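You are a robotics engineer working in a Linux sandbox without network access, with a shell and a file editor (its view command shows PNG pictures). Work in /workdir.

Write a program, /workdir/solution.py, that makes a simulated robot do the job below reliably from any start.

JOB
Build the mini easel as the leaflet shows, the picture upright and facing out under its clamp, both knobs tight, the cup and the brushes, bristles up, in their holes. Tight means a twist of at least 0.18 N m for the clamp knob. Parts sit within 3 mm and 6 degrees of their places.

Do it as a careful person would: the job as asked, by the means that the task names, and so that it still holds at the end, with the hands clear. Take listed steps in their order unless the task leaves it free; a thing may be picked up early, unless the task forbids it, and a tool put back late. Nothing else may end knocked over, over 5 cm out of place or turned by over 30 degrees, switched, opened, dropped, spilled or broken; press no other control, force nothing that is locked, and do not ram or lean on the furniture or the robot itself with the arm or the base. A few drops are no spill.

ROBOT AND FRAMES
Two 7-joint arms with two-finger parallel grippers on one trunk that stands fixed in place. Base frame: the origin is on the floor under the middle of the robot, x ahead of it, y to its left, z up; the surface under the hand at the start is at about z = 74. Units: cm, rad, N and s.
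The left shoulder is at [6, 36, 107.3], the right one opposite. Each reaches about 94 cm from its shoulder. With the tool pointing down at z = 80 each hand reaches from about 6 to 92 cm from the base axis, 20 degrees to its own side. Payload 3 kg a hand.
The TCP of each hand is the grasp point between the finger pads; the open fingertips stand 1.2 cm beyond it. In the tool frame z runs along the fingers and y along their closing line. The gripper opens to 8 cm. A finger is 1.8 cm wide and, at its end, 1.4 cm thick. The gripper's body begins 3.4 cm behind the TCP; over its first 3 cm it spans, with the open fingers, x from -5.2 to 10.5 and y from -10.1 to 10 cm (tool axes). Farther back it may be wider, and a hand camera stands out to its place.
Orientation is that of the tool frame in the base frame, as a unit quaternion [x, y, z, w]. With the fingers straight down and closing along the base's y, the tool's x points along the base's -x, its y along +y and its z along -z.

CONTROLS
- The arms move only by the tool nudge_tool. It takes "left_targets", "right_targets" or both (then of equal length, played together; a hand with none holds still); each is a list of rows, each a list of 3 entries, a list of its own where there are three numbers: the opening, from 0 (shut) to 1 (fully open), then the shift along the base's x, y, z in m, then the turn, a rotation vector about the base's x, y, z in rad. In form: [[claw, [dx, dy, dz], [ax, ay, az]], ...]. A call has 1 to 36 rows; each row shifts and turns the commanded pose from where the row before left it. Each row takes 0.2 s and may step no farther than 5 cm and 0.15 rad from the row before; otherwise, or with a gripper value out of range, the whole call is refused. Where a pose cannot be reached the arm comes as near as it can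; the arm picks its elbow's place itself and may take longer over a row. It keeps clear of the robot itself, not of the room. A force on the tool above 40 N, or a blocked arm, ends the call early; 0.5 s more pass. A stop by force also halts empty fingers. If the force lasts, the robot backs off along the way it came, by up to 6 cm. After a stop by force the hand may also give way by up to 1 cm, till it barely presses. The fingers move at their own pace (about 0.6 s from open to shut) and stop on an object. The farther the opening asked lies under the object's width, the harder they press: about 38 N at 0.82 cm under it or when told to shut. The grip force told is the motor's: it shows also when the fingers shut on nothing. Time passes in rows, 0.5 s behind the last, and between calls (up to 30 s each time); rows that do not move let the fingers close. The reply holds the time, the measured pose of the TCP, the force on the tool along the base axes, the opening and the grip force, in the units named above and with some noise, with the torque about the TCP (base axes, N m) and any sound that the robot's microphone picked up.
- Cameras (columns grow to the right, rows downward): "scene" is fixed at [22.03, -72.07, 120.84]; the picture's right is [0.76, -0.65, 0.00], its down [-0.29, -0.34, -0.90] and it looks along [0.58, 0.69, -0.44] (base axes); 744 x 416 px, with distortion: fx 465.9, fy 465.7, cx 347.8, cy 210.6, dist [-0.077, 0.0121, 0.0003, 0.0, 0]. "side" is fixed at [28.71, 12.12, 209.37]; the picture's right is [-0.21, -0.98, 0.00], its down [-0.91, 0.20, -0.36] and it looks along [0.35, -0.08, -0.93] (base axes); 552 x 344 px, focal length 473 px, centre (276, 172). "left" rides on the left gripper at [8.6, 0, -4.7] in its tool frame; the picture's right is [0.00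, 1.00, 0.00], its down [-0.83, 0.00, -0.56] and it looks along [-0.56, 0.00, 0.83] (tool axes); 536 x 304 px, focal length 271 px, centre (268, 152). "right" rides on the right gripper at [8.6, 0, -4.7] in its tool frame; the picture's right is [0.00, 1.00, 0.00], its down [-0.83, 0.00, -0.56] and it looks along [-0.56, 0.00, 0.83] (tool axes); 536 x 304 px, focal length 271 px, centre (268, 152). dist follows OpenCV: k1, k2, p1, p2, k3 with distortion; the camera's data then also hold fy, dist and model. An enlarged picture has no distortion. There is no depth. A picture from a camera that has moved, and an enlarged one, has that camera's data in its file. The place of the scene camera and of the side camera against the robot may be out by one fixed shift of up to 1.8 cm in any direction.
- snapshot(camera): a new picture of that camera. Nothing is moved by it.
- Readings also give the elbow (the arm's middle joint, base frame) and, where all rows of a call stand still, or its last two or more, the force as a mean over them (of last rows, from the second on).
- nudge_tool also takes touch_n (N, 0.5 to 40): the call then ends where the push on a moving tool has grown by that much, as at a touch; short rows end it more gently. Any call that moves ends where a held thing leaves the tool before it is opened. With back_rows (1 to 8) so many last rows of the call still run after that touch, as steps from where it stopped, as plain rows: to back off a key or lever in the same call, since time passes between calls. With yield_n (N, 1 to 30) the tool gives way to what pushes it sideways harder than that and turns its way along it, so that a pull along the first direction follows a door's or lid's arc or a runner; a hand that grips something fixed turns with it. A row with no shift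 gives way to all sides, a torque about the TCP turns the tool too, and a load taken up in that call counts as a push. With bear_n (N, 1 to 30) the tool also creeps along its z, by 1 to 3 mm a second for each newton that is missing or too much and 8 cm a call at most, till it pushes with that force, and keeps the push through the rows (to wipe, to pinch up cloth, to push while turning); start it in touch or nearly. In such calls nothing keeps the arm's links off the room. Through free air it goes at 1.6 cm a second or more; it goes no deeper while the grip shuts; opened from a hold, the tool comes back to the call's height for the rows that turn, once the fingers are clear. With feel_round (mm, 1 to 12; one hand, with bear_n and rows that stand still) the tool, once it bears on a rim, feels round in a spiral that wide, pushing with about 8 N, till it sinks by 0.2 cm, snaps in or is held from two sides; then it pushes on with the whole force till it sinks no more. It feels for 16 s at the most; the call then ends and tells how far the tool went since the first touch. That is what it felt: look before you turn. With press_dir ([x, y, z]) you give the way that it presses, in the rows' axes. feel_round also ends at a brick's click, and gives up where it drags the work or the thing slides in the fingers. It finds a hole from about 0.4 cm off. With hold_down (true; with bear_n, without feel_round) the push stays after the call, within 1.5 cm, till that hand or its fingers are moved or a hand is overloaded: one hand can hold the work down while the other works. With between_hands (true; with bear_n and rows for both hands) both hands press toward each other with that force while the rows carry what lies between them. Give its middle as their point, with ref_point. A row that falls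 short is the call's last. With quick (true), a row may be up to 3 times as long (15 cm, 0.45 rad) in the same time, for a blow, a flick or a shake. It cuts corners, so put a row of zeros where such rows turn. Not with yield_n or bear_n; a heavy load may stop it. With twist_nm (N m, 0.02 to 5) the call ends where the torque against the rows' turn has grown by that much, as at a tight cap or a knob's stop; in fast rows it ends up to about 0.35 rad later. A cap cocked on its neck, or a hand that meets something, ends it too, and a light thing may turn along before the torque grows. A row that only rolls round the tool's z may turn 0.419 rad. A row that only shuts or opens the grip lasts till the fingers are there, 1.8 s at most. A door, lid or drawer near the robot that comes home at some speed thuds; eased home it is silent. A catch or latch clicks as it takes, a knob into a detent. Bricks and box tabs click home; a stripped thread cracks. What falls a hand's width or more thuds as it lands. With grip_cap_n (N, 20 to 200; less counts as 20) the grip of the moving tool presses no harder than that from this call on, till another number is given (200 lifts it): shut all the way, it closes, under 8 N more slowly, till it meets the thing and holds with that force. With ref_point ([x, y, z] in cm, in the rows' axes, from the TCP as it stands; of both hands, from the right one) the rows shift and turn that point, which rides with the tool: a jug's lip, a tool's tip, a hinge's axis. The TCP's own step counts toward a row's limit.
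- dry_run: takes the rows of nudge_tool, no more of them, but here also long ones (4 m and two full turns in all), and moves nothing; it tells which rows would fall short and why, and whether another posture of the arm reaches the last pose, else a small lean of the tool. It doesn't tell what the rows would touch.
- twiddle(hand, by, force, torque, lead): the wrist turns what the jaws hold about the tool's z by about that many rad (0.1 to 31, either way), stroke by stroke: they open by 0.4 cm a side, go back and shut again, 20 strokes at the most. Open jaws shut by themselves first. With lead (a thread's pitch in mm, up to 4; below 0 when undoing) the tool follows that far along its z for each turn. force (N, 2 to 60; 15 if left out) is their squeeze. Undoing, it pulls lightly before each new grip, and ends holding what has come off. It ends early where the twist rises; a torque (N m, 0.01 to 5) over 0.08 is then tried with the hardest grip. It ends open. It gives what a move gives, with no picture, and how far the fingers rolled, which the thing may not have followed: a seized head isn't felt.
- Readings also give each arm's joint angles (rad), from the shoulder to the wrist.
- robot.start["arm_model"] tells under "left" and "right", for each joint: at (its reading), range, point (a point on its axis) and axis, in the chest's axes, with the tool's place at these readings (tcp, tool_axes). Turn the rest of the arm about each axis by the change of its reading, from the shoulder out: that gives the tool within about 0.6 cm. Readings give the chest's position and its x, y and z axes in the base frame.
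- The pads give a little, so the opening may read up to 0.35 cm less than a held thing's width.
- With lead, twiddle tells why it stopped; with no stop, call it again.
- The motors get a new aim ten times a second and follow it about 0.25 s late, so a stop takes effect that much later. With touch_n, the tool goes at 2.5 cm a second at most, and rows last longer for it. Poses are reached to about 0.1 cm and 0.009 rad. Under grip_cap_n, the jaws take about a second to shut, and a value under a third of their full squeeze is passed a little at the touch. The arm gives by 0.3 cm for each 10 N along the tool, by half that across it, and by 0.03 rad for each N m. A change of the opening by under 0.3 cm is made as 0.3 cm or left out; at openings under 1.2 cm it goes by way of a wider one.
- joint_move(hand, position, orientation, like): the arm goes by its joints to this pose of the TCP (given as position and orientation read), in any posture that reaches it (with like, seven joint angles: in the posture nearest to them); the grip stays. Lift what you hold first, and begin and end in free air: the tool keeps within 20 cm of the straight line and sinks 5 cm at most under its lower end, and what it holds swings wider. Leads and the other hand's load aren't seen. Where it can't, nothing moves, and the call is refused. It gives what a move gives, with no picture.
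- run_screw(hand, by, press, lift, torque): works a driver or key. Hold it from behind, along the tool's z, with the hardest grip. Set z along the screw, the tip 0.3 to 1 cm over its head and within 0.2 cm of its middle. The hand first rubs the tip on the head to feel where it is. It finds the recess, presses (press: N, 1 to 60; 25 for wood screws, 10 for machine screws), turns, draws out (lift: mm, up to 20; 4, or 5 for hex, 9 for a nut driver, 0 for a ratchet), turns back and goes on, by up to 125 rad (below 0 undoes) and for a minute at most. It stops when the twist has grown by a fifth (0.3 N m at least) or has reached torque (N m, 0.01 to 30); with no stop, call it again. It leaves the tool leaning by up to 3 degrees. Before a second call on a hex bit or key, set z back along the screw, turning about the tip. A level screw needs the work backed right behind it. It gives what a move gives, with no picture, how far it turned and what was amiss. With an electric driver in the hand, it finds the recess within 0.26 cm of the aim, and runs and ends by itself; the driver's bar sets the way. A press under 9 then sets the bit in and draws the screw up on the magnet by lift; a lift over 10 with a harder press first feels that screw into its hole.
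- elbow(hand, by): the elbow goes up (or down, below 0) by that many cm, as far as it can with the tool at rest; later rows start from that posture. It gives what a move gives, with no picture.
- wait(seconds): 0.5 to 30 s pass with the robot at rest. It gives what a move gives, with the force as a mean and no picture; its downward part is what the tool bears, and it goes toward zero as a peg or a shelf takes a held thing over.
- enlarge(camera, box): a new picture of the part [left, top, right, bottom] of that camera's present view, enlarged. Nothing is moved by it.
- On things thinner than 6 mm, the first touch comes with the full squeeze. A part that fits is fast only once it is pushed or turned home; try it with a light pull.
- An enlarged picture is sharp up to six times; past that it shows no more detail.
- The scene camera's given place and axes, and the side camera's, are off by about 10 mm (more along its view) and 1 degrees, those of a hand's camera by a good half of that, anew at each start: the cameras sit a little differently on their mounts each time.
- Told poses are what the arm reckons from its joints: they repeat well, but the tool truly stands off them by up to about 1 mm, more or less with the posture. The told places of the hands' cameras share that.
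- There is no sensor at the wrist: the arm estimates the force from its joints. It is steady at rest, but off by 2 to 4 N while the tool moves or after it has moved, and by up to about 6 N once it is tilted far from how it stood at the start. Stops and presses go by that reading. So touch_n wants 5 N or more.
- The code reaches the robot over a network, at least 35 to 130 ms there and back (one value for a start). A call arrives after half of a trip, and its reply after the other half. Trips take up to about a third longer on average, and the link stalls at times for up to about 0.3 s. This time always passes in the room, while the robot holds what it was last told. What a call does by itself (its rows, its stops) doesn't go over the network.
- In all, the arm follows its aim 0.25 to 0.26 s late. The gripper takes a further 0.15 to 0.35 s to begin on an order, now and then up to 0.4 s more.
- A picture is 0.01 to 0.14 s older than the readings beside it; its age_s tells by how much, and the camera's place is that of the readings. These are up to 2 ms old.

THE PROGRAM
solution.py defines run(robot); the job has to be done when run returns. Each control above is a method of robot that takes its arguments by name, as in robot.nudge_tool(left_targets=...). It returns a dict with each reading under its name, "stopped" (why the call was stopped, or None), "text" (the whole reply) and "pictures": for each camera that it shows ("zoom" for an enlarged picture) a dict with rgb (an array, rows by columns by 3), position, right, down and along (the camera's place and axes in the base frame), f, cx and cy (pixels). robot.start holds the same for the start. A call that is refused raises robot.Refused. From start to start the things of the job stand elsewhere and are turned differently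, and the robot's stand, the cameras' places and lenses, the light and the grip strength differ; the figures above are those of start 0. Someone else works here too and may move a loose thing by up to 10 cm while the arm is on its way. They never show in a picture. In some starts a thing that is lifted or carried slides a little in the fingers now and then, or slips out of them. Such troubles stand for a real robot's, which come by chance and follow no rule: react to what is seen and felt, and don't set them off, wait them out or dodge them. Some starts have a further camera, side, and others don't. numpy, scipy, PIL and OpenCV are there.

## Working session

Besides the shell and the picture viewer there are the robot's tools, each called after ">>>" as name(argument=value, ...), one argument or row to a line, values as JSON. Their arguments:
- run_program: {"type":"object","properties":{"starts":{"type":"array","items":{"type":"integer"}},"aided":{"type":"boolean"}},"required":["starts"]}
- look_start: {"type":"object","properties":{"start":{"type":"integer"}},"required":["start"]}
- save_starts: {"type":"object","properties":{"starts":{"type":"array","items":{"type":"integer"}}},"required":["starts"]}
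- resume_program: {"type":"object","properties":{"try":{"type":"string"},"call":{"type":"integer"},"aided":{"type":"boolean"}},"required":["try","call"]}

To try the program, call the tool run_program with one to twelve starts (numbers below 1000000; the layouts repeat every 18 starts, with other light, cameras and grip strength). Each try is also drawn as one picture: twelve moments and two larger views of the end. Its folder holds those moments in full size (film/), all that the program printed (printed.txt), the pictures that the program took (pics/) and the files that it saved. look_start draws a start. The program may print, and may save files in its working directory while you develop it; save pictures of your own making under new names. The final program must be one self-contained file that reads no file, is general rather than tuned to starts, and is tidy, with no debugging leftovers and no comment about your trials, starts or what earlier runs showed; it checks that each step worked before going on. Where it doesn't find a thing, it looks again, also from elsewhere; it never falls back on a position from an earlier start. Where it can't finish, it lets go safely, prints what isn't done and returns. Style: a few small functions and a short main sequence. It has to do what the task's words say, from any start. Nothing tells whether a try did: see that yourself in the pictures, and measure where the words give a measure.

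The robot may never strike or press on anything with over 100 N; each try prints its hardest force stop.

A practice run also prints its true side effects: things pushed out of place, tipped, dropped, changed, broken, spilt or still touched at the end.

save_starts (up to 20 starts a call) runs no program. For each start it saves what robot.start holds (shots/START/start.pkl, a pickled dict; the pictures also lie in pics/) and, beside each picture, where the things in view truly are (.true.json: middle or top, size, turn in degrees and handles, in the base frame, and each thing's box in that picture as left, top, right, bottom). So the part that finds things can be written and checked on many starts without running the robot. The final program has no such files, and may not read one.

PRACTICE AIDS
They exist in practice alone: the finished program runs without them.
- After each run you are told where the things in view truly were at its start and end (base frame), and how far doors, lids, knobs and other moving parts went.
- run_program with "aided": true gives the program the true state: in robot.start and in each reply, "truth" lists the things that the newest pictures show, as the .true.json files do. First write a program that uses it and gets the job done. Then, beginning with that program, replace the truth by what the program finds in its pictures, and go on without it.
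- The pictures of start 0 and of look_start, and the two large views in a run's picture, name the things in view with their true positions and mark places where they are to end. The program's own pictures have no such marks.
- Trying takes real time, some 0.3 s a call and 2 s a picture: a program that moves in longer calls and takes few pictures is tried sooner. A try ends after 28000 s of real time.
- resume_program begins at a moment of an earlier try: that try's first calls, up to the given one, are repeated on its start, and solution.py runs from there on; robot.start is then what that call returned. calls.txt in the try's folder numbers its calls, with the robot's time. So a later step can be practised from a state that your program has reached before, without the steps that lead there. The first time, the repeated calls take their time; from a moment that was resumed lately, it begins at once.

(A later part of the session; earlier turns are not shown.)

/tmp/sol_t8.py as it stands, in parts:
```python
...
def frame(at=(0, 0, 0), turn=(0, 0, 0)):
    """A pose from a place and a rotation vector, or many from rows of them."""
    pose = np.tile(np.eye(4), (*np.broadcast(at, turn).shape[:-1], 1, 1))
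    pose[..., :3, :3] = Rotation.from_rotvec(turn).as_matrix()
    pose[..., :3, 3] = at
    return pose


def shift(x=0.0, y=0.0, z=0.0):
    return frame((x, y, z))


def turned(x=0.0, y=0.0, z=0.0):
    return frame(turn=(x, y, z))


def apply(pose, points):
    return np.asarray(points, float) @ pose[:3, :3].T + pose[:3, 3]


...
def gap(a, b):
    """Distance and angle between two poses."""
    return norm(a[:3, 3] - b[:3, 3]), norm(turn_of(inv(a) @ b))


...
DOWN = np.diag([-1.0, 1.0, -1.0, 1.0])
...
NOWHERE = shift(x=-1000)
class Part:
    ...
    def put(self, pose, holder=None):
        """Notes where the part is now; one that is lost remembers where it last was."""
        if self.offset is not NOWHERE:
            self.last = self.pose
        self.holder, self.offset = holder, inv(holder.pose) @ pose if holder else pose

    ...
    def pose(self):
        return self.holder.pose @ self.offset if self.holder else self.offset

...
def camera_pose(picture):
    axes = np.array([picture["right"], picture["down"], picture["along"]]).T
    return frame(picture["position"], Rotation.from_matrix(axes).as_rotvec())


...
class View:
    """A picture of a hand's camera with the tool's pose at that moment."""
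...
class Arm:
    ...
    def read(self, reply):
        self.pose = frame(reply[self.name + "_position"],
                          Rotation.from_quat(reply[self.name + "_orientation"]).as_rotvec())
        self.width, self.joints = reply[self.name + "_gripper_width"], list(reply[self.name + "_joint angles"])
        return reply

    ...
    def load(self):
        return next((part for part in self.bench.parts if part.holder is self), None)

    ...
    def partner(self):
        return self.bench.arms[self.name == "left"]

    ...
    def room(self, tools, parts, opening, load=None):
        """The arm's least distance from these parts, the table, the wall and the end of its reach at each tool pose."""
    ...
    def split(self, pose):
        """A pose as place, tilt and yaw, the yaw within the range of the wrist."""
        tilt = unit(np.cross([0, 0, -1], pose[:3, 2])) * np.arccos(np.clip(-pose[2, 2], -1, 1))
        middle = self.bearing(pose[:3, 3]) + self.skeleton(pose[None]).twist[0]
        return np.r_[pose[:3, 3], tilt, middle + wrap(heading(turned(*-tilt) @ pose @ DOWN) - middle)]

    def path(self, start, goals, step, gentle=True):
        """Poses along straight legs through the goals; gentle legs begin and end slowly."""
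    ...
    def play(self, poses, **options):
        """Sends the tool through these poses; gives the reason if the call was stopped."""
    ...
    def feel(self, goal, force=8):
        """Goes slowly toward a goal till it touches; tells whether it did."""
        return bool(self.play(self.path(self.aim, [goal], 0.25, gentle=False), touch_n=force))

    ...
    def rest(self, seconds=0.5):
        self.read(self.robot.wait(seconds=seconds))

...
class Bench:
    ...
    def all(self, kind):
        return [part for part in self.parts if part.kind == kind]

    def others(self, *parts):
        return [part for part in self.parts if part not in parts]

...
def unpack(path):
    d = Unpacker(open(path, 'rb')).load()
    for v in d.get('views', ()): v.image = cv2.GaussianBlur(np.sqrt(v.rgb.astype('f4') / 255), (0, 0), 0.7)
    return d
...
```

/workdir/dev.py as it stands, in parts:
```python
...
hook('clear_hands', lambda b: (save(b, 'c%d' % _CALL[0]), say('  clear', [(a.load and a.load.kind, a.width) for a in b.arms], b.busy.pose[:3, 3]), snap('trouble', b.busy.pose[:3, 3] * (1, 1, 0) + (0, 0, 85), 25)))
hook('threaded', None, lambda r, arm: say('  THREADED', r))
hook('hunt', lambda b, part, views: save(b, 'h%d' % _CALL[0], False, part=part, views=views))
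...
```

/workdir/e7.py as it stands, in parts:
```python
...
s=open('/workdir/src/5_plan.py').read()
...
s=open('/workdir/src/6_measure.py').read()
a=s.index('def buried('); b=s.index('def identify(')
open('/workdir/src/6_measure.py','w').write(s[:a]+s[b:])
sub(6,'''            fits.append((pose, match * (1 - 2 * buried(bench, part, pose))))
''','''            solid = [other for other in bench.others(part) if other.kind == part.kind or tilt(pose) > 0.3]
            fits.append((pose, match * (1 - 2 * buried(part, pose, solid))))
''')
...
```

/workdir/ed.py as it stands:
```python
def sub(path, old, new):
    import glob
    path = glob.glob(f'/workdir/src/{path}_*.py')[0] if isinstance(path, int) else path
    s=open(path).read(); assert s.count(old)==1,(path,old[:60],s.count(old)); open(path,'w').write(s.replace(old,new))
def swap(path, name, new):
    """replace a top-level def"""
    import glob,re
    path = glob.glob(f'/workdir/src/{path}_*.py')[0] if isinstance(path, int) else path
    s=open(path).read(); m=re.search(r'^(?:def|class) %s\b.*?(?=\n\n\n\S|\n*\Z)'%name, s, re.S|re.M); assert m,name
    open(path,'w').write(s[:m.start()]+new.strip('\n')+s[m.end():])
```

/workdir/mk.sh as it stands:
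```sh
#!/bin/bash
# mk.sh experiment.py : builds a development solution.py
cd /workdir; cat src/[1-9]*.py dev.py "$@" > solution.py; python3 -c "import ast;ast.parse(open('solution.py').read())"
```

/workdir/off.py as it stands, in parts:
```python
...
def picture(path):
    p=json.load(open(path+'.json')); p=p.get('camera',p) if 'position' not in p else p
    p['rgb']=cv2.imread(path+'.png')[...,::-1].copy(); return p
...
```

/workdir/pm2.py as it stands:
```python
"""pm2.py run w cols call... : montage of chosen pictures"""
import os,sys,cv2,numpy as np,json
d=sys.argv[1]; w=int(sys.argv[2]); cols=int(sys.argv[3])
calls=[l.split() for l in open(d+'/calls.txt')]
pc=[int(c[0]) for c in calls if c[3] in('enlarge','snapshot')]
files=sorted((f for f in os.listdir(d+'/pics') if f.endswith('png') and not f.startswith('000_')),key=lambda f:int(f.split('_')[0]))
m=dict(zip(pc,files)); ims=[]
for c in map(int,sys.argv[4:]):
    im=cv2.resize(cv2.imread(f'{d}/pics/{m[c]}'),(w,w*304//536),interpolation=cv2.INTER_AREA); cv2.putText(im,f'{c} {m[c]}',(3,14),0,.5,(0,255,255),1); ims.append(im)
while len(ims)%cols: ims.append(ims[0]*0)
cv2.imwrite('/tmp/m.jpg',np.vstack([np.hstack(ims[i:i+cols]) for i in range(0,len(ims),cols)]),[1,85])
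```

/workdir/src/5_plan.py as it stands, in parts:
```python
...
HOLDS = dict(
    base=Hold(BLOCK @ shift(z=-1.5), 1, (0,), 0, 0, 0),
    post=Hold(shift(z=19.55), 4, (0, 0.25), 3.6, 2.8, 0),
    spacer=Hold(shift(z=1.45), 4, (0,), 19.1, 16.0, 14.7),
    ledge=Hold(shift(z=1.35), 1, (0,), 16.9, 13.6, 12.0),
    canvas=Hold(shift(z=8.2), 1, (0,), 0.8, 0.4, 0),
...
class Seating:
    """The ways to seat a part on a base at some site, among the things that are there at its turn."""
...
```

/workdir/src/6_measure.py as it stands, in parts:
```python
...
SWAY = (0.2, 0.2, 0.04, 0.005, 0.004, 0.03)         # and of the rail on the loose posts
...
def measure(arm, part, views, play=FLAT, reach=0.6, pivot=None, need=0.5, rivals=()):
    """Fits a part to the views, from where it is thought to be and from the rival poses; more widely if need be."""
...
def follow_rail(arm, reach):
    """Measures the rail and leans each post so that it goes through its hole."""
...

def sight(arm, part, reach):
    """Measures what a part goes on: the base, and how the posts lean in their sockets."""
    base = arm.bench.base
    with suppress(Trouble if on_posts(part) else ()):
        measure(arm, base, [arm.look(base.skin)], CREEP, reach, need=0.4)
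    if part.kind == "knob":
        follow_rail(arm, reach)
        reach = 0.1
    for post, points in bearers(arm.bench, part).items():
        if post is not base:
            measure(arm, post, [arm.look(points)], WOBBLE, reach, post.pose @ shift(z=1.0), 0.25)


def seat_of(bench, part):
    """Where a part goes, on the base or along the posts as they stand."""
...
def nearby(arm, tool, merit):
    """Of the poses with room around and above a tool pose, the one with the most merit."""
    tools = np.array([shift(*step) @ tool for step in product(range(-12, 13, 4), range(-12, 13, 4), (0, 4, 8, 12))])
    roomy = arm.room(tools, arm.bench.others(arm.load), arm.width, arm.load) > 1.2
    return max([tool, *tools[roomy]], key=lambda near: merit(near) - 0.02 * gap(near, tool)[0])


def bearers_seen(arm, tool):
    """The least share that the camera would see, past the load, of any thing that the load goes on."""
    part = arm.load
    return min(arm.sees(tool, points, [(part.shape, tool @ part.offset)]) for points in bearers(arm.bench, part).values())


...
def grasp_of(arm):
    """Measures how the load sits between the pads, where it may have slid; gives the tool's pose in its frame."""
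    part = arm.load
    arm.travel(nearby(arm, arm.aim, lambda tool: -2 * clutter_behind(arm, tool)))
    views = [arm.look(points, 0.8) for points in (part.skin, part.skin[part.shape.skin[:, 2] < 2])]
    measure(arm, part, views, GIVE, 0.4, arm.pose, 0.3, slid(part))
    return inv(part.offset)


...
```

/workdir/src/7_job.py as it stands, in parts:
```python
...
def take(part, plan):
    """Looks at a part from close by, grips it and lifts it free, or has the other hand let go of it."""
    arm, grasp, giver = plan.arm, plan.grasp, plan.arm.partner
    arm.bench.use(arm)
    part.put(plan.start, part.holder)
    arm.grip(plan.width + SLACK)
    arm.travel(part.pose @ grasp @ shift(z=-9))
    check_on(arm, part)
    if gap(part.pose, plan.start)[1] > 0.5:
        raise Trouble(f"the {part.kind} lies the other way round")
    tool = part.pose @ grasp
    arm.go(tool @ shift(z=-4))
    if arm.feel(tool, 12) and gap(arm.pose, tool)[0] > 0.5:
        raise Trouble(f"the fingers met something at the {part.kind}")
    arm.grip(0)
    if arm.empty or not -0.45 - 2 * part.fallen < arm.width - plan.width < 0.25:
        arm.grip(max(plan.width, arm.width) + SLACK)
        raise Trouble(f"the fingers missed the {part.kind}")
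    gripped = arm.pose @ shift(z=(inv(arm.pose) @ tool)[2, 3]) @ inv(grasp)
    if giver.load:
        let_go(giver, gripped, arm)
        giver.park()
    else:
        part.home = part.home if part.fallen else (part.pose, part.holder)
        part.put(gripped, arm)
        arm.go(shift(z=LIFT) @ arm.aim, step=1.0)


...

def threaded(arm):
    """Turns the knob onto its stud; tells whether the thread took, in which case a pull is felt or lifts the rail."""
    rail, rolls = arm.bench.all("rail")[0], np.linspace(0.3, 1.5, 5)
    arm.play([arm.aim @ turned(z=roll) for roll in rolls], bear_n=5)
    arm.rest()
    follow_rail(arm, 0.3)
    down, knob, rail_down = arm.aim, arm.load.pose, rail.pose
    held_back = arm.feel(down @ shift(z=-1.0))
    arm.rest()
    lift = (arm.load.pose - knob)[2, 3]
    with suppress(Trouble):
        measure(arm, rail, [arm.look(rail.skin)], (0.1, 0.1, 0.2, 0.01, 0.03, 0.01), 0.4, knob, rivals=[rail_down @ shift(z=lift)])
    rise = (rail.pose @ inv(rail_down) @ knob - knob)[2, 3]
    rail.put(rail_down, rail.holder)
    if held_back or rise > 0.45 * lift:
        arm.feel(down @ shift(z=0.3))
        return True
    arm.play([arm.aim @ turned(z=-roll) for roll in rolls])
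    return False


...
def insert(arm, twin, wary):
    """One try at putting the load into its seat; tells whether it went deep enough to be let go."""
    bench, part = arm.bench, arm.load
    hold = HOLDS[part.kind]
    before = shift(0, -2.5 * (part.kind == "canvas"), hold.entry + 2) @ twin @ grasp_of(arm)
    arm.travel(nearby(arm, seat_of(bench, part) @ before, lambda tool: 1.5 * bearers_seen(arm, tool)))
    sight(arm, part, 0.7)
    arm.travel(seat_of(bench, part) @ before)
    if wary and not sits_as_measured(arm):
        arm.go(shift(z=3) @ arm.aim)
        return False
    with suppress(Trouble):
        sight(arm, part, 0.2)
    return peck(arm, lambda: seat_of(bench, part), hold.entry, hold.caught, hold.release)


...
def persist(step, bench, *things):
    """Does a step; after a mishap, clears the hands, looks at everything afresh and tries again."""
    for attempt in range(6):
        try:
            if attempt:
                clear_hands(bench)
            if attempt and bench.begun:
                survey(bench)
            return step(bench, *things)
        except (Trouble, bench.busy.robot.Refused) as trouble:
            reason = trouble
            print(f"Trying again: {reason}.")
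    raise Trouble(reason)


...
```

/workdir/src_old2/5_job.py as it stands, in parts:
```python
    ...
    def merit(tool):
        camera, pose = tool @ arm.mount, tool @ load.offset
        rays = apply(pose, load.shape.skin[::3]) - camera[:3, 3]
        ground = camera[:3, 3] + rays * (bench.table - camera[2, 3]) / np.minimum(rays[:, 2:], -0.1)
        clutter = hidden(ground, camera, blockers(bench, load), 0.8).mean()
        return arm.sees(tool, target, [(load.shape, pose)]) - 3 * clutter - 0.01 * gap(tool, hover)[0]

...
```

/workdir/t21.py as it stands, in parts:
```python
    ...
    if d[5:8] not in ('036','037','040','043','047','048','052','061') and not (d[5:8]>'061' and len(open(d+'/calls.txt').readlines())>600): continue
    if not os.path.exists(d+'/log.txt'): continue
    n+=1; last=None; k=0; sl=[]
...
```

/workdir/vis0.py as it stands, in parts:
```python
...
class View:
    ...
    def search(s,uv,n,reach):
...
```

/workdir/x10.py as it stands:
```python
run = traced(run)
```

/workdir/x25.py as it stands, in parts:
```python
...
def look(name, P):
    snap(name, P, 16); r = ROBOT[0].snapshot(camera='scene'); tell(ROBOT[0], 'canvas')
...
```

View /workdir/runs/070_start151/film.png

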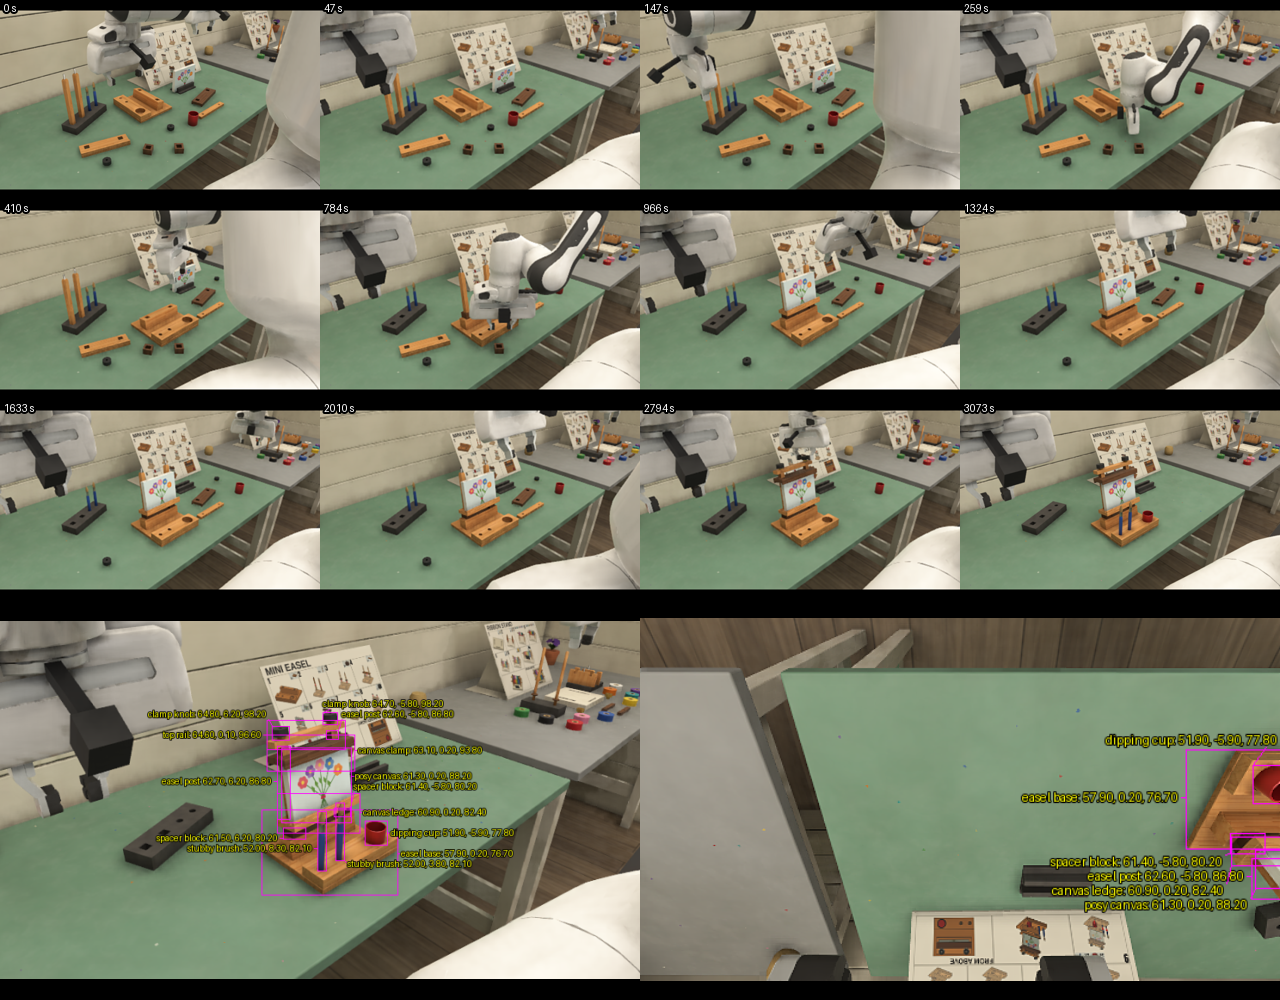

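```bash
cd /workdir && python3 pm2.py runs/070_start151 400 4 581 582 586 587 721 722 856 857 991 992 1126 1127 1261 1262 1263 1266 1267 1268 549 550; for n in 587 722 1262; do :; done
```

```text
(no output)
```

View /tmp/m.jpg

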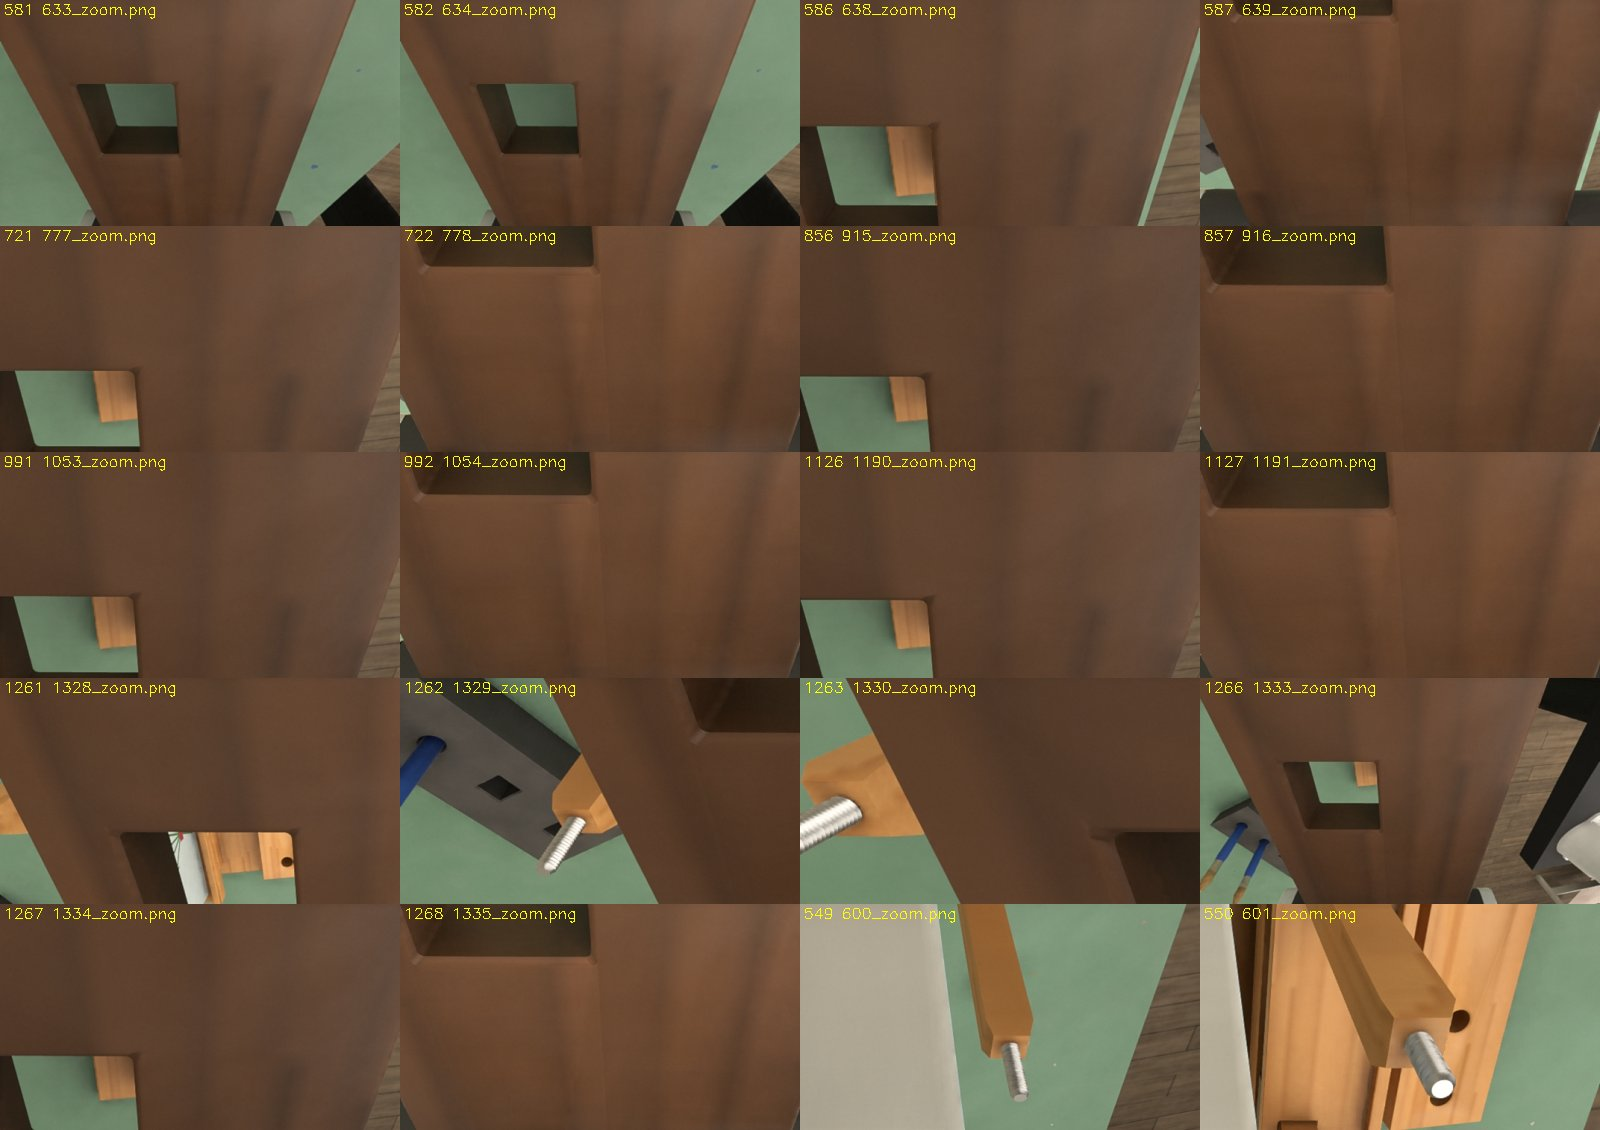

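```bash
cd /workdir; for n in 633 638 777 1328 1333; do cat runs/070_start151/pics/${n}_zoom.json; echo; done; cat off.py; cat t20.py; ls runs/061_start115/s7_*.pkl runs/069_start*/s7_*.pkl
```

```text
{"position": [56.05, -42.31, 86.3], "right": [-0.9673, -0.2536, 0.0012], "down": [-0.2088, 0.7993, 0.5634], "along": [-0.1439, 0.5447, -0.8262], "f": 270.8, "cx": 268.0, "cy": 152.0, "age_s": 0.037}
{"position": [65.44, -8.36, 105.93], "right": [-0.9835, 0.0029, 0.1806], "down": [0.1049, 0.8235, 0.5576], "along": [-0.1471, 0.5673, -0.8103], "f": 499.2, "cx": 232.4, "cy": 280.2, "age_s": 0.038}
{"position": [65.27, -8.52, 105.9], "right": [-0.9828, 0.0106, 0.1841], "down": [0.1129, 0.8237, 0.5556], "along": [-0.1458, 0.5669, -0.8108], "f": 493.0, "cx": 238.9, "cy": 276.7, "age_s": 0.036}
{"position": [53.42, -12.57, 114.09], "right": [-0.9842, 0.0032, 0.1773], "down": [0.1022, 0.8271, 0.5527], "along": [-0.145, 0.5621, -0.8142], "f": 499.0, "cx": 450.4, "cy": 280.0, "age_s": 0.013}
{"position": [65.49, -8.7, 106.03], "right": [-0.9822, 0.0019, 0.1875], "down": [0.1076, 0.8245, 0.5555], "along": [-0.1535, 0.5658, -0.8101], "f": 270.8, "cx": 268.0, "cy": 152.0, "age_s": 0.017}
import os, json; _cwd=os.getcwd(); os.makedirs('/tmp/o',exist_ok=True); os.chdir('/tmp/o')
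exec(open(os.environ.get('SOL','/workdir/solution.py')).read()); os.chdir(_cwd)
def picture(path):
    p=json.load(open(path+'.json')); p=p.get('camera',p) if 'position' not in p else p
    p['rgb']=cv2.imread(path+'.png')[...,::-1].copy(); return p
class Rb:
    def __init__(s,n): s.start=pickle.load(open(f'/workdir/shots/{n}/start.pkl','rb'))
exec(open('off.py').read())
import glob
def shares(arm,part,tool):
    b=arm.bench
    return [arm.sees(tool, pts, [(part.shape, tool @ part.offset)]+outlines(b.all('canvas')*(part.kind!='canvas'))) for pts in bearers(b,part).values()]
for run in sorted(glob.glob(sys.argv[1])):
  out=[]
  for k in (3,5,7,9,11,12):
    ps=sorted(glob.glob(run+'/s%d_*.pkl'%k))
    if not ps: continue
    d=unpack(ps[0]); b=d['bench']; part=b.job[k]
    se=Seating(b,part,b.base.pose)
    for (arm,n),plan in list(se.goals.items())[:2]:
        arm.width=plan.width; hold=HOLDS[part.kind]
        twin = inv(b.base.pose @ part.seat @ shift(z=hold.release)) @ plan.goal
        part.holder,part.offset=arm,inv(plan.grasp)
        hover=seat_of(b,part)@shift(0, -2.5 * (part.kind == "canvas"), hold.entry + 2) @ twin @ plan.grasp
        target = np.vstack(list(bearers(b, part).values()))
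        old=nearby(arm,hover,lambda tool: arm.sees(tool, target, [(part.shape, tool @ part.offset)]))
        new=nearby(arm,hover,lambda tool: 1.5*bearers_seen(arm,tool))
        f=lambda t:'%s%s'%(''.join('%d'%round(6*s) for s in shares(arm,part,t)),(t-hover)[:3,3].round().astype(int).tolist())
        out.append('%s %s %s>%s'%(part.kind[:3],arm.name[0],f(old),f(new)))
  print(run[-3:],[round(a.lens[0]) for a in b.arms],' | '.join(out).replace(', ',','))
runs/061_start115/s7_781.pkl
runs/069_start135/s7_465.pkl
runs/069_start140/s7_494.pkl
runs/069_start141/s7_533.pkl
runs/069_start142/s7_407.pkl
runs/069_start143/s7_575.pkl
runs/069_start143/s7_705.pkl
runs/069_start144/s7_489.pkl
runs/069_start145/s7_1117.pkl
runs/069_start146/s7_467.pkl
runs/069_start147/s7_1040.pkl
runs/069_start148/s7_447.pkl
runs/069_start148/s7_578.pkl
runs/069_start149/s7_474.pkl
runs/069_start150/s7_453.pkl
```

```bash
cd /workdir && ./mk.sh x10.py && cat > t26.py <<'E'
exec(open('off.py').read())
import glob
for p in sorted(glob.glob(sys.argv[1])):
    d=unpack(p); b=d['bench']; k=int(os.path.basename(p)[1:].split('_')[0]); part=b.job[k]
    se=Seating(b,part,b.base.pose); out=[]
    for (arm,n),plan in list(se.goals.items()):
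        arm.width=plan.width; hold=HOLDS[part.kind]
        twin = inv(b.base.pose @ part.seat @ shift(z=hold.release)) @ plan.goal
        for dz in (0,0.15):
          part.holder,part.offset=arm,shift(z=-dz)@inv(plan.grasp)
          hover=seat_of(b,part)@shift(0, -2.5 * (part.kind == "canvas"), hold.entry + 2) @ twin @ inv(part.offset)
          t0=time.time(); new=nearby(arm,hover,lambda tool: 1.5*bearers_seen(arm,tool))
          out.append('%s%d %.2f %s'%(arm.name[0],n,bearers_seen(arm,new),(new-hover)[:3,3].round().astype(int).tolist()))
    print(p[5:],b.base.pose[:2,3].round(),[round(a.lens[0]) for a in b.arms],' | '.join(out).replace(', ',','),'%.1fs'%(time.time()-t0))
E
timeout 500 python3 t26.py 'runs/06[19]*/s7_*.pkl'
```

```text
061_start111/s7_526.pkl [58. -8.] [271, 271] l0 1.00 [-12,4,8] | l0 1.00 [-12,4,8] | r1 1.00 [-8,0,4] | r1 1.00 [-8,0,4] 0.4s
061_start112/s7_447.pkl [58. -4.] [271, 271] l0 1.00 [-8,0,4] | l0 1.00 [-8,0,4] | r1 0.67 [-12,-4,8] | r1 0.50 [-12,-4,4] 0.3s
061_start113/s7_694.pkl [54. 14.] [271, 271] l0 1.00 [-12,8,8] | l0 1.00 [-12,8,8] | r1 1.00 [-12,-4,8] | r1 1.00 [-12,-4,8] 0.3s
061_start114/s7_455.pkl [54. 14.] [271, 271] l0 0.83 [-12,4,8] | l0 0.83 [-12,4,8] | r1 1.00 [-12,-8,8] | r1 1.00 [-12,-8,8] 0.3s
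061_start115/s7_781.pkl [58. -0.] [271, 271] l0 0.83 [-12,4,8] | l0 0.83 [-12,4,8] | r1 1.00 [-12,-4,8] | r1 1.00 [-12,-4,8] 0.3s
061_start116/s7_426.pkl [58. -4.] [271, 271] l0 1.00 [-12,4,8] | l0 1.00 [-12,4,8] | r1 1.00 [-12,-8,8] | r1 1.00 [-12,-8,8] 0.3s
061_start117/s7_653.pkl [50. 14.] [271, 271] l0 1.00 [12,4,0] | l0 1.00 [12,4,0] | r1 0.83 [-12,-4,8] | r1 0.67 [-12,-4,8] 0.3s
061_start118/s7_1105.pkl [58.  4.] [271, 271] l0 1.00 [-8,0,4] | l0 1.00 [-8,0,4] | r1 0.50 [-12,-4,12] | r1 0.50 [-12,-4,12] 0.3s
061_start118/s7_653.pkl [58.  4.] [271, 271] l0 1.00 [-8,0,4] | l0 1.00 [-8,0,4] | r1 0.50 [-12,-4,12] | r1 0.50 [-12,-4,12] 0.3s
061_start118/s7_766.pkl [58.  4.] [271, 271] l0 1.00 [-8,0,4] | l0 1.00 [-8,0,4] | r1 0.50 [-12,-4,12] | r1 0.50 [-12,-4,12] 0.3s
061_start118/s7_879.pkl [58.  4.] [271, 271] l0 1.00 [-8,0,4] | l0 1.00 [-8,0,4] | r1 0.50 [-12,-4,12] | r1 0.50 [-12,-4,12] 0.3s
061_start118/s7_992.pkl [58.  4.] [271, 271] l0 1.00 [-8,0,4] | l0 1.00 [-8,0,4] | r1 0.50 [-12,-4,12] | r1 0.50 [-12,-4,12] 0.3s
061_start119/s7_433.pkl [58.  4.] [271, 271] l0 0.50 [-12,4,8] | l0 0.50 [-12,4,12] | r1 0.83 [-12,-4,8] | r1 0.83 [-12,-4,8] 0.3s
061_start120/s7_407.pkl [58. -4.] [271, 271] l0 1.00 [-12,4,8] | l0 1.00 [-12,4,8] | r1 1.00 [-12,-4,8] | r1 1.00 [-12,-8,8] 0.4s
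061_start121/s7_429.pkl [58.  4.] [271, 271] l0 1.00 [-8,0,4] | l0 1.00 [-12,4,8] | r1 1.00 [-12,-4,8] | r1 1.00 [-12,-4,8] 0.3s
061_start122/s7_755.pkl [58. -4.] [271, 271] l0 0.67 [-12,4,12] | l0 0.50 [-12,4,8] | r1 1.00 [-12,-4,8] | r1 1.00 [-12,-4,8] 0.3s
069_start135/s7_465.pkl [50. 14.] [271, 271] l0 1.00 [12,0,0] | l0 1.00 [12,0,0] | r1 0.67 [-12,-4,8] | r1 0.67 [-12,-4,12] 0.3s
069_start140/s7_494.pkl [58. -4.] [271, 271] l0 1.00 [-8,0,4] | l0 1.00 [-8,0,4] | r1 1.00 [-8,0,4] | r1 1.00 [-12,-4,8] 0.3s
069_start141/s7_533.pkl [58. -0.] [271, 271] l0 1.00 [-8,0,4] | l0 1.00 [-8,0,4] | r1 1.00 [-8,0,4] | r1 1.00 [-8,0,4] 0.3s
069_start142/s7_407.pkl [58.  4.] [271, 271] l0 1.00 [-8,0,4] | l0 1.00 [-8,0,4] | r1 1.00 [-12,-4,8] | r1 1.00 [-12,-4,8] 0.3s
069_start143/s7_575.pkl [58. -4.] [271, 271] l0 0.67 [-12,4,12] | l0 0.50 [-12,4,8] | r1 1.00 [-12,-4,8] | r1 1.00 [-12,-4,8] 0.3s
069_start143/s7_705.pkl [58. -4.] [271, 271] l0 0.67 [-12,4,12] | l0 0.50 [-12,4,8] | r1 1.00 [-12,-4,8] | r1 1.00 [-12,-4,8] 0.4s
069_start144/s7_489.pkl [58. -0.] [271, 271] l0 1.00 [-8,0,4] | l0 1.00 [-8,0,4] | r1 1.00 [-8,0,4] | r1 1.00 [-12,-4,8] 0.3s
069_start145/s7_1117.pkl [58. -4.] [271, 271] l0 1.00 [-12,4,8] | l0 1.00 [-12,4,8] | r1 1.00 [-8,0,4] | r1 1.00 [-8,0,4] 0.4s
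069_start146/s7_467.pkl [58.  4.] [271, 271] l0 1.00 [-8,0,4] | l0 1.00 [-12,4,8] | r1 1.00 [-12,-4,8] | r1 1.00 [-12,-4,8] 0.3s
069_start147/s7_1040.pkl [58. -8.] [271, 271] l0 0.83 [-12,4,8] | l0 0.83 [-12,4,8] | r1 1.00 [-12,-4,8] | r1 1.00 [-12,-4,8] 0.3s
069_start148/s7_447.pkl [58. -4.] [271, 271] l0 0.50 [-12,4,8] | l0 0.50 [-12,4,12] | r1 1.00 [-12,-4,8] | r1 1.00 [-12,-4,8] 0.3s
069_start148/s7_578.pkl [58. -4.] [271, 271] l0 0.50 [-12,4,8] | l0 0.50 [-12,4,12] | r1 1.00 [-12,-4,8] | r1 1.00 [-12,-4,8] 0.4s
069_start149/s7_474.pkl [54. 14.] [271, 271] l0 1.00 [12,0,4] | l0 1.00 [-12,4,8] | r1 1.00 [-8,0,4] | r1 1.00 [-8,0,4] 0.3s
069_start150/s7_453.pkl [54. 14.] [271, 271] l0 1.00 [-8,0,4] | l0 1.00 [-8,0,4] | r1 1.00 [-12,-4,8] | r1 1.00 [-12,-8,8] 0.3s
```

```bash
cd /workdir && cat > t26.py <<'E'
exec(open('off.py').read())
import glob
rng=np.random.default_rng(0); res={}
def near(arm, tool, merit, xs, zs):
    tools = np.array([shift(*step) @ tool for step in product(xs, xs, zs)])
    roomy = arm.room(tools, arm.bench.others(arm.load), arm.width, arm.load) > 1.2
    return max([tool, *tools[roomy]], key=lambda near: merit(near) - 0.02 * gap(near, tool)[0])
for p in sorted(glob.glob(sys.argv[1]))[::2]:
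    d=unpack(p); b=d['bench']; k=int(os.path.basename(p)[1:].split('_')[0]); part=b.job[k]
    se=Seating(b,part,b.base.pose); out=[]
    for (arm,n),plan in list(se.goals.items()):
        arm.width=plan.width; hold=HOLDS[part.kind]
        twin = inv(b.base.pose @ part.seat @ shift(z=hold.release)) @ plan.goal
        for rep in range(2):
          arm.mount=arm.told_mount@frame(rng.normal(0,0.55,3),rng.normal(0,0.008,3))
          part.holder,part.offset=arm,inv(plan.grasp)
          hover=seat_of(b,part)@shift(0, -2.5 * (part.kind == "canvas"), hold.entry + 2) @ twin @ inv(part.offset)
          for name,xs,zs in (('12',range(-12,13,4),(0,4,8,12)),('20',range(-20,21,4),(0,4,8,12,16))):
            t0=time.time(); new=near(arm,hover,lambda tool: 1.5*bearers_seen(arm,tool),xs,zs)
            res.setdefault(name,[]).append((bearers_seen(arm,new),gap(new,hover)[0],time.time()-t0))
for k,v in res.items(): v=np.array(v); print(k,np.sort(v[:,0])[:14],v.mean(0))
E
timeout 550 python3 t26.py 'runs/06[19]*/s7_*.pkl'
```

```text
12 [0.5  0.67 0.67 0.67 0.67 0.67 0.67 0.83 0.83 0.83 0.83 0.83 1.   1.  ] [ 0.94 12.96  0.32]
20 [1. 1. 1. 1. 1. 1. 1. 1. 1. 1. 1. 1. 1. 1.] [ 1.   14.57  0.97]
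```

```bash
cd /workdir && cat > e8.py <<'E'
from ed import *
swap(6,'nearby','''def nearby(arm, tool, span, merit):
    """Of the poses with room around and above a tool pose, the one with the most merit."""
    aside, above = range(-span, span + 1, 4), range(0, span + 1, 4)
    tools = np.array([shift(*step) @ tool for step in product(aside, aside, above)])
    roomy = arm.room(tools, arm.bench.others(arm.load), arm.width, arm.load) > 1.2
    return max([tool, *tools[roomy]], key=lambda near: merit(near) - 0.02 * gap(near, tool)[0])
''')
sub(6,'nearby(arm, arm.aim, lambda','nearby(arm, arm.aim, 12, lambda')
sub(7,'nearby(arm, seat_of(bench, part) @ before, lambda','nearby(arm, seat_of(bench, part) @ before, 20, lambda')
sub(7,'if arm.empty or not -0.45 - 2 * part.fallen < arm.width - plan.width < 0.25:','if arm.empty or abs(arm.width - plan.width + 0.1) > 0.35 + 2 * part.fallen:')
sub(7,'for attempt in range(6):','for attempt in range(10):')
swap(7,'threaded','''def threaded(arm):
    """Turns the knob onto its stud and pulls; the thread has taken unless the knob comes away and the rail stays."""
    rolls = np.linspace(0.3, 1.5, 5)
    arm.play([arm.aim @ turned(z=roll) for roll in rolls], bear_n=5)
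    arm.rest()
    follow_rail(arm, 0.3)
    down, knob = arm.aim, arm.load.pose
    held_back = arm.feel(down @ shift(z=-1.0))
    arm.rest()
    if held_back or rail_rose(arm, knob, (arm.load.pose - knob)[2, 3]):
        arm.feel(down @ shift(z=0.3))
        return True
    arm.play([arm.aim @ turned(z=-roll) for roll in rolls])
    return False
''')
sub(6,'def sight(arm','''def rail_rose(arm, knob, lift):
    """Whether the rail has left its seat under a knob that was lifted from this pose, evenly or at that end alone."""
    rail = arm.bench.all("rail")[0]
    down, end = rail.pose, apply(inv(rail.pose), knob[:3, 3])[0]
    raised = [down @ shift(z=lift), down @ frame((0, 0, lift / 2), (0, -lift / (2 * end), 0))]
    try:
        measure(arm, rail, [arm.look(rail.skin)], (0.1, 0.1, 0.2, 0.01, 0.03, 0.01), 0.4, knob, rivals=raised)
        return (rail.pose @ inv(down) @ knob - knob)[2, 3] > 0.45 * lift
    except Trouble:
        return True
    finally:
        rail.put(down, rail.holder)


def sight(arm''')
E
python3 e8.py && ./mk.sh x10.py && cat > t27.py <<'E'
exec(open('off.py').read())
import glob,re
def picmap(d):
    calls=[l.split() for l in open(d+'/calls.txt')]
    pc=[int(c[0]) for c in calls if c[3] in('enlarge','snapshot')]
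    files=sorted((f for f in os.listdir(d+'/pics') if f.endswith('png') and not f.startswith('000_')),key=lambda f:int(f.split('_')[0]))
    return dict(zip(pc,files)) if len(pc)==len(files) else None
cv2.imwrite=lambda *a:None
for d in sorted(glob.glob(sys.argv[1])):
    if not os.path.exists(d+'/log.txt') or not os.path.isdir(d+'/pics'): continue
    m=picmap(d)
    if not m: print(d,'no map'); continue
    L=open(d+'/log.txt').read().split('\n'); out=[]
    for i,l in enumerate(L):
        if 'THREADED' not in l: continue
        fits=[x for x in L[max(0,i-8):i] if 'fit#' in x and ' rail' in x][-2:]
        c1,c2=[int(re.match(r'\[(\d+)',x).group(1)) for x in fits]
        tk=[x for x in L[:i] if 'TAKE knob' in x][-1]; t=int(re.match(r'\[(\d+)',tk).group(1))
        b=unpack(f'{d}/t{t}.pkl')['bench']; arm=b.arms['right' in tk]; rail=b.all('rail')[0]
        if c1 not in m or c2 not in m: out.append('?'); continue
        def show(c):
            p=picture(f'{d}/pics/{m[c][:-4]}'); arm.pose=camera_pose(p)@inv(arm.told_mount); arm.width=2.6; arm.look=lambda *a,**k: View(arm,p)
        arm.partner.pose=NOWHERE
        at=np.array(re.search(r'at \[(.*)\]',fits[0]).group(1).split(),float)
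        rail.put(shift(*(at-rail.pose[:3,3]))@rail.pose,rail.holder)
        show(c1); knob=arm.pose@inv(shift(z=1.5)@DOWN)
        try: measure(arm,rail,[arm.look()],SWAY,0.3)
        except Trouble: out.append('T1')
        show(c2); lift=(arm.pose@inv(shift(z=1.5)@DOWN)-knob)[2,3]
        r=rail_rose(arm,knob,lift)
        out.append('%s>%s(%.1f %s)'%(l.split()[-1][0],'T' if r else 'F',lift,' '.join(f[:4] for f in _FITS)))
    print(d[5:],*out,flush=True)
E
timeout 560 python3 t27.py 'runs/0[456][1289]_start*' 2>&1 | cut -c1-420
```

```text
041_start14
041_start15
041_start3
041_start8
042_start14
042_start15
042_start3 T>T(0.5 0.16 0.16 0.77)
042_start8
048_start54 T>T(0.8 0.19 0.23 0.79) T>T(0.9 0.23 0.85 0.16)
048_start55
048_start56 F>T(1.0 0.21 0.18 0.85) T>T(0.9 0.20 0.21 0.86) T>T(0.6 0.76 0.70 0.30)
048_start58 T>T(0.8 0.19 0.18 0.85) T>T(0.7 0.04 0.82 0.27)
048_start60 T>T(0.7 0.14 0.64 0.68 0.37 0.67 0.67) T>T(0.7 0.11 0.76 0.13)
048_start61 T>T(0.8 0.19 0.22 0.84) T>T(0.5 0.77 0.67 0.41)
048_start63 T>T(0.7 0.22 0.19 0.87) T>T(0.8 0.30 0.78 0.21)
048_start64 T>T(0.6 0.21 0.24 0.85) T>T(0.8 0.27 0.79 0.19)
048_start65 T>T(0.7 0.17 0.29 0.85) T>T(0.7 0.13 0.79 0.30)
048_start66
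048_start67 T>T(0.8 0.26 0.25 0.85) T>T(0.6 0.71 0.79 0.36)
048_start68 T>T(0.8 0.22 0.18 0.82) T>T(0.5 0.76 0.68 0.45)
049_start69 T>T(0.8 0.18 0.22 0.85) T>T(0.2 0.81 0.82 0.82)
049_start70
049_start71 T>T(0.8 0.20 0.18 0.84) T>T(0.7 0.07 0.82 0.20)
049_start72
049_start73
049_start74 T>T(0.7 0.20 0.18 0.84) T>T(0.3 0.80 0.81 0.81)
049_start75
049_start76
049_start77
049_start78
runs/051_start71 no map
052_start100 T>T(0.7 0.15 0.16 0.82) T>T(0.2 0.77 0.77 0.76)
052_start101 T>T(0.7 0.24 0.18 0.83) T>T(0.7 0.21 0.81 0.27)
052_start102 T>T(0.7 0.22 0.23 0.85) T>T(0.7 0.07 0.79 0.16)
052_start103 F>T(0.9 0.15 0.14 0.81) F>T(0.9 0.18 0.21 0.81) F>T(0.9 0.10 0.18 0.57 0.20 0.23 0.72) F>F(0.8 0.36 0.20 0.20 0.90 0.90 0.25) F>F(0.8 0.34 0.19 0.19 0.90 0.90 0.27) F>F(0.9 0.45 0.23 0.16 0.86 0.88 0.23) F>T(0.9 0.14 0.20 0.79) F>F(0.8 0.47 0.18 0.13 0.86 0.88 0.26) F>T(0.9 0.06 0.14 0.79) T>T(0.2 0.44 0.52 0.65 0.84 0.84 0.83) T>T(0.7 0.12 0.73 0.21)
052_start104
052_start105 T>T(0.7 0.22 0.23 0.87) T>T(0.7 0.11 0.82 0.27)
052_start106 T>T(0.7 0.28 0.25 0.86) T>F(0.2 0.79 0.75 0.79)
052_start107
052_start108 T>T(0.7 0.21 0.20 0.76) T>T(0.8 0.10 0.73 0.22)
052_start109 T>T(0.7 0.23 0.24 0.72) T>T(0.8 0.29 0.73 0.18)
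052_start110 T>T(0.7 0.20 0.26 0.85) T>T(0.2 0.73 0.73 0.79)
052_start77 T>T(0.5 0.38 0.73 0.75) T>T(0.5 0.81 0.68 0.24)
runs/058_start76 no map
runs/059_start55 no map
061_start111 T>T(0.7 0.24 0.24 0.77) T>T(0.8 0.42 0.73 0.61)
061_start112 T>T(0.7 0.20 0.18 0.86) T>T(0.7 0.29 0.75 0.63)
061_start113 T>T(0.7 0.33 0.75 0.78) T>T(0.8 0.06 0.84 0.28)
061_start114 T>T(0.7 0.31 0.74 0.66) T>T(0.6 0.08 0.83 0.27)
061_start115 T>T(0.8 0.18 0.28 0.80) T>T(0.8 0.09 0.66 0.21 0.77 0.83 0.75)
061_start116 T>T(0.7 0.19 0.16 0.69 0.26 0.31 0.83) T>T(0.6 0.14 0.83 0.32)
061_start117 T>T(0.7 0.37 0.74 0.78) T>T(0.7 0.16 0.74 0.23)
061_start118 T>T(0.7 0.21 0.32 0.81) T>T(0.3 0.85 0.74 0.79)
061_start119 T>T(0.7 0.26 0.33 0.71) T>T(0.7 0.12 0.76 0.27)
061_start120 T>T(0.8 0.18 0.20 0.83) T>T(0.7 0.34 0.64 0.45 0.66 0.66 0.70)
061_start121 T>T(0.7 0.29 0.68 0.72) T>T(0.6 0.09 0.81 0.30)
061_start122 F>T(0.8 0.13 0.24 0.87) F>T(0.8 0.17 0.19 0.84) F>F(0.8 0.96 0.17 0.23) F>F(0.8 0.93 0.32 0.28) F>F(0.8 0.93 0.40 0.27) F>F(0.8 0.90 0.34 0.21) F>F(0.8 0.94 0.29 0.23) F>T(0.8 0.12 0.17 0.87) F>T(0.8 0.15 0.28 0.86) F>F(0.8 0.98 0.16 0.23) F>F(0.7 0.96 0.07 0.32) F>F(0.7 0.86 0.31 0.24) F>F(0.8 0.86 0.32 0.20) F>T(0.9 0.12 0.24 0.83) T>T(0.7 0.23 0.19 0.86) T>T(0.6 0.17 0.78 0.37)
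runs/062_start113 no map
runs/068_start131 no map
069_start135 T>T(0.7 0.30 0.65 0.68 0.39 0.65 0.65) T>T(0.9 0.29 0.75 0.24)
069_start140 T>T(0.6 0.19 0.25 0.70 0.75 0.76 0.84) T>T(0.7 0.11 0.70 0.21)
069_start141 T>T(0.6 0.21 0.20 0.80) T>T(0.6 0.15 0.73 0.37)
069_start142 T>T(0.7 0.21 0.25 0.80) T>T(0.7 0.74 0.68 0.37)
069_start143 F>T(0.9 0.20 0.19 0.83) T>T(0.8 0.24 0.20 0.80) T>T(0.7 0.12 0.83 0.25)
069_start144 T>T(0.6 0.28 0.28 0.86) T>T(0.6 0.09 0.73 0.29)
069_start145 T>T(0.9 0.16 0.24 0.84) T>T(0.6 0.13 0.76 0.35)
069_start146 T>T(0.7 0.23 0.18 0.85) T>T(0.7 0.30 0.82 0.26)
069_start147 T>T(0.7 0.18 0.31 0.79) T>T(0.8 0.33 0.67 0.55 0.69 0.69 0.68)
069_start148 T>T(0.7 0.18 0.18 0.87) T>T(0.7 0.09 0.75 0.16)
069_start149 T>T(0.8 0.28 0.66 0.69 0.37 0.67 0.65) T>T(0.7 0.10 0.69 0.23 0.81 0.83 0.83)
069_start150 T>T(0.7 0.13 0.59 0.63 0.34 0.63 0.64) T>T(0.7 0.11 0.68 0.18 0.78 0.79 0.78)
```

```bash
cd /workdir; cat > t28.py <<'E'
import glob,re,collections as C
tot=C.Counter(); odd=[]
for d in sorted(glob.glob('runs/06[139]_start*')+glob.glob('runs/052_start*')+glob.glob('runs/04[78]_start*')):
    L=open(d+'/log.txt').read().split('\n'); cur=None; seg=[]
    segs=[]
    for l in L:
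        if 'TAKE' in l: segs.append([l])
        elif segs: segs[-1].append(l)
    for s in segs:
        kind=s[0].split()[2]; tot[kind]+=1
        txt='\n'.join(s).split('PRINT')[0]
        br=len(re.findall(r'  bring',txt)); sf=txt.count('SEATED '+kind+' False'); sl=txt.count('SLID?'); uw=txt.count('UNWIND')
        held=len(re.findall(r'fit#\d+ \w+ held',txt))
        if br>4 or sf or sl or uw or held>2: odd.append(f"{d[5:]} {s[0].split()[0]} {kind} brings {br} held {held}"+' SEATFALSE'*sf+' SLID'*sl+' UNWIND'*uw)
print(tot); print('\n'.join(odd))
E
python3 t28.py; grep -h PRINT runs/06[139]_start*/log.txt runs/052*/log.txt runs/04[78]*/log.txt | sed -E 's/^\[[0-9]+\] PRINT Trying again: //; s/row [0-9]+//; s/(left|right) hand//g' | cut -c1-70 | sort | uniq -c | sort -rn
```

```text
Counter({'knob': 162, 'spacer': 159, 'post': 133, 'brush': 118, 'cup': 102, 'ledge': 76, 'clamp': 74, 'rail': 71, 'base': 67, 'canvas': 61})
047_start42 [197] post brings 11 held 1
047_start42 [430] clamp brings 32 held 2
047_start42 [675] cup brings 32 held 2
048_start55 [253] post brings 29 held 2
048_start56 [662] knob brings 7 held 1
048_start67 [599] clamp brings 32 held 2
048_start68 [849] brush brings 11 held 1
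052_start100 [825] brush brings 3 held 1 SEATFALSE
052_start103 [529] spacer brings 3 held 1 UNWIND
052_start103 [910] knob brings 43 held 2
061_start112 [756] brush brings 3 held 4 SLID
061_start117 [694] rail brings 3 held 4 SLID
061_start118 [561] ledge brings 3 held 4 SLID
061_start119 [771] brush brings 3 held 4 SLID
061_start122 [658] ledge brings 3 held 4 SLID
061_start122 [831] knob brings 61 held 5
069_start135 [371] ledge brings 3 held 4 SLID
069_start142 [444] rail brings 3 held 5 SLID SLID
069_start143 [783] knob brings 7 held 2
     35 the  did not arrive: stopped in  (): the held thing left the tool; the
      7 the fingers missed the spacer.
      5 the  did not arrive: out of reach.
      5 no hand can bring the spacer to its place.
      5 no hand can bring the post to its place.
      4 the post is not where it was expected.
      3 the fingers missed the knob.
      3 the base is not where it was expected.
      3 no clear way for the .
      2 the post cannot be found.
      2 no hand can bring the rail to its place.
      1 the ledge is not where it was expected.
      1 the fingers missed the rail.
      1 the fingers missed the ledge.
      1 the fingers missed the cup.
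      1 the fingers met something at the cup.
      1 the fingers met something at the clamp.
      1 the clamp is not where it was expected.
      1 the brush is not in its seat.
      1 [731] PRINT Stopped: no hand can bring the post to its place. Not in p
      1 [603] PRINT Stopped: the  did not arrive: out of reach. Not in place: 
      1 [594] PRINT Stopped: no hand can bring the spacer to its place. Not in
      1 [1080] PRINT Stopped: no hand can bring the rail to its place. Not in 
```

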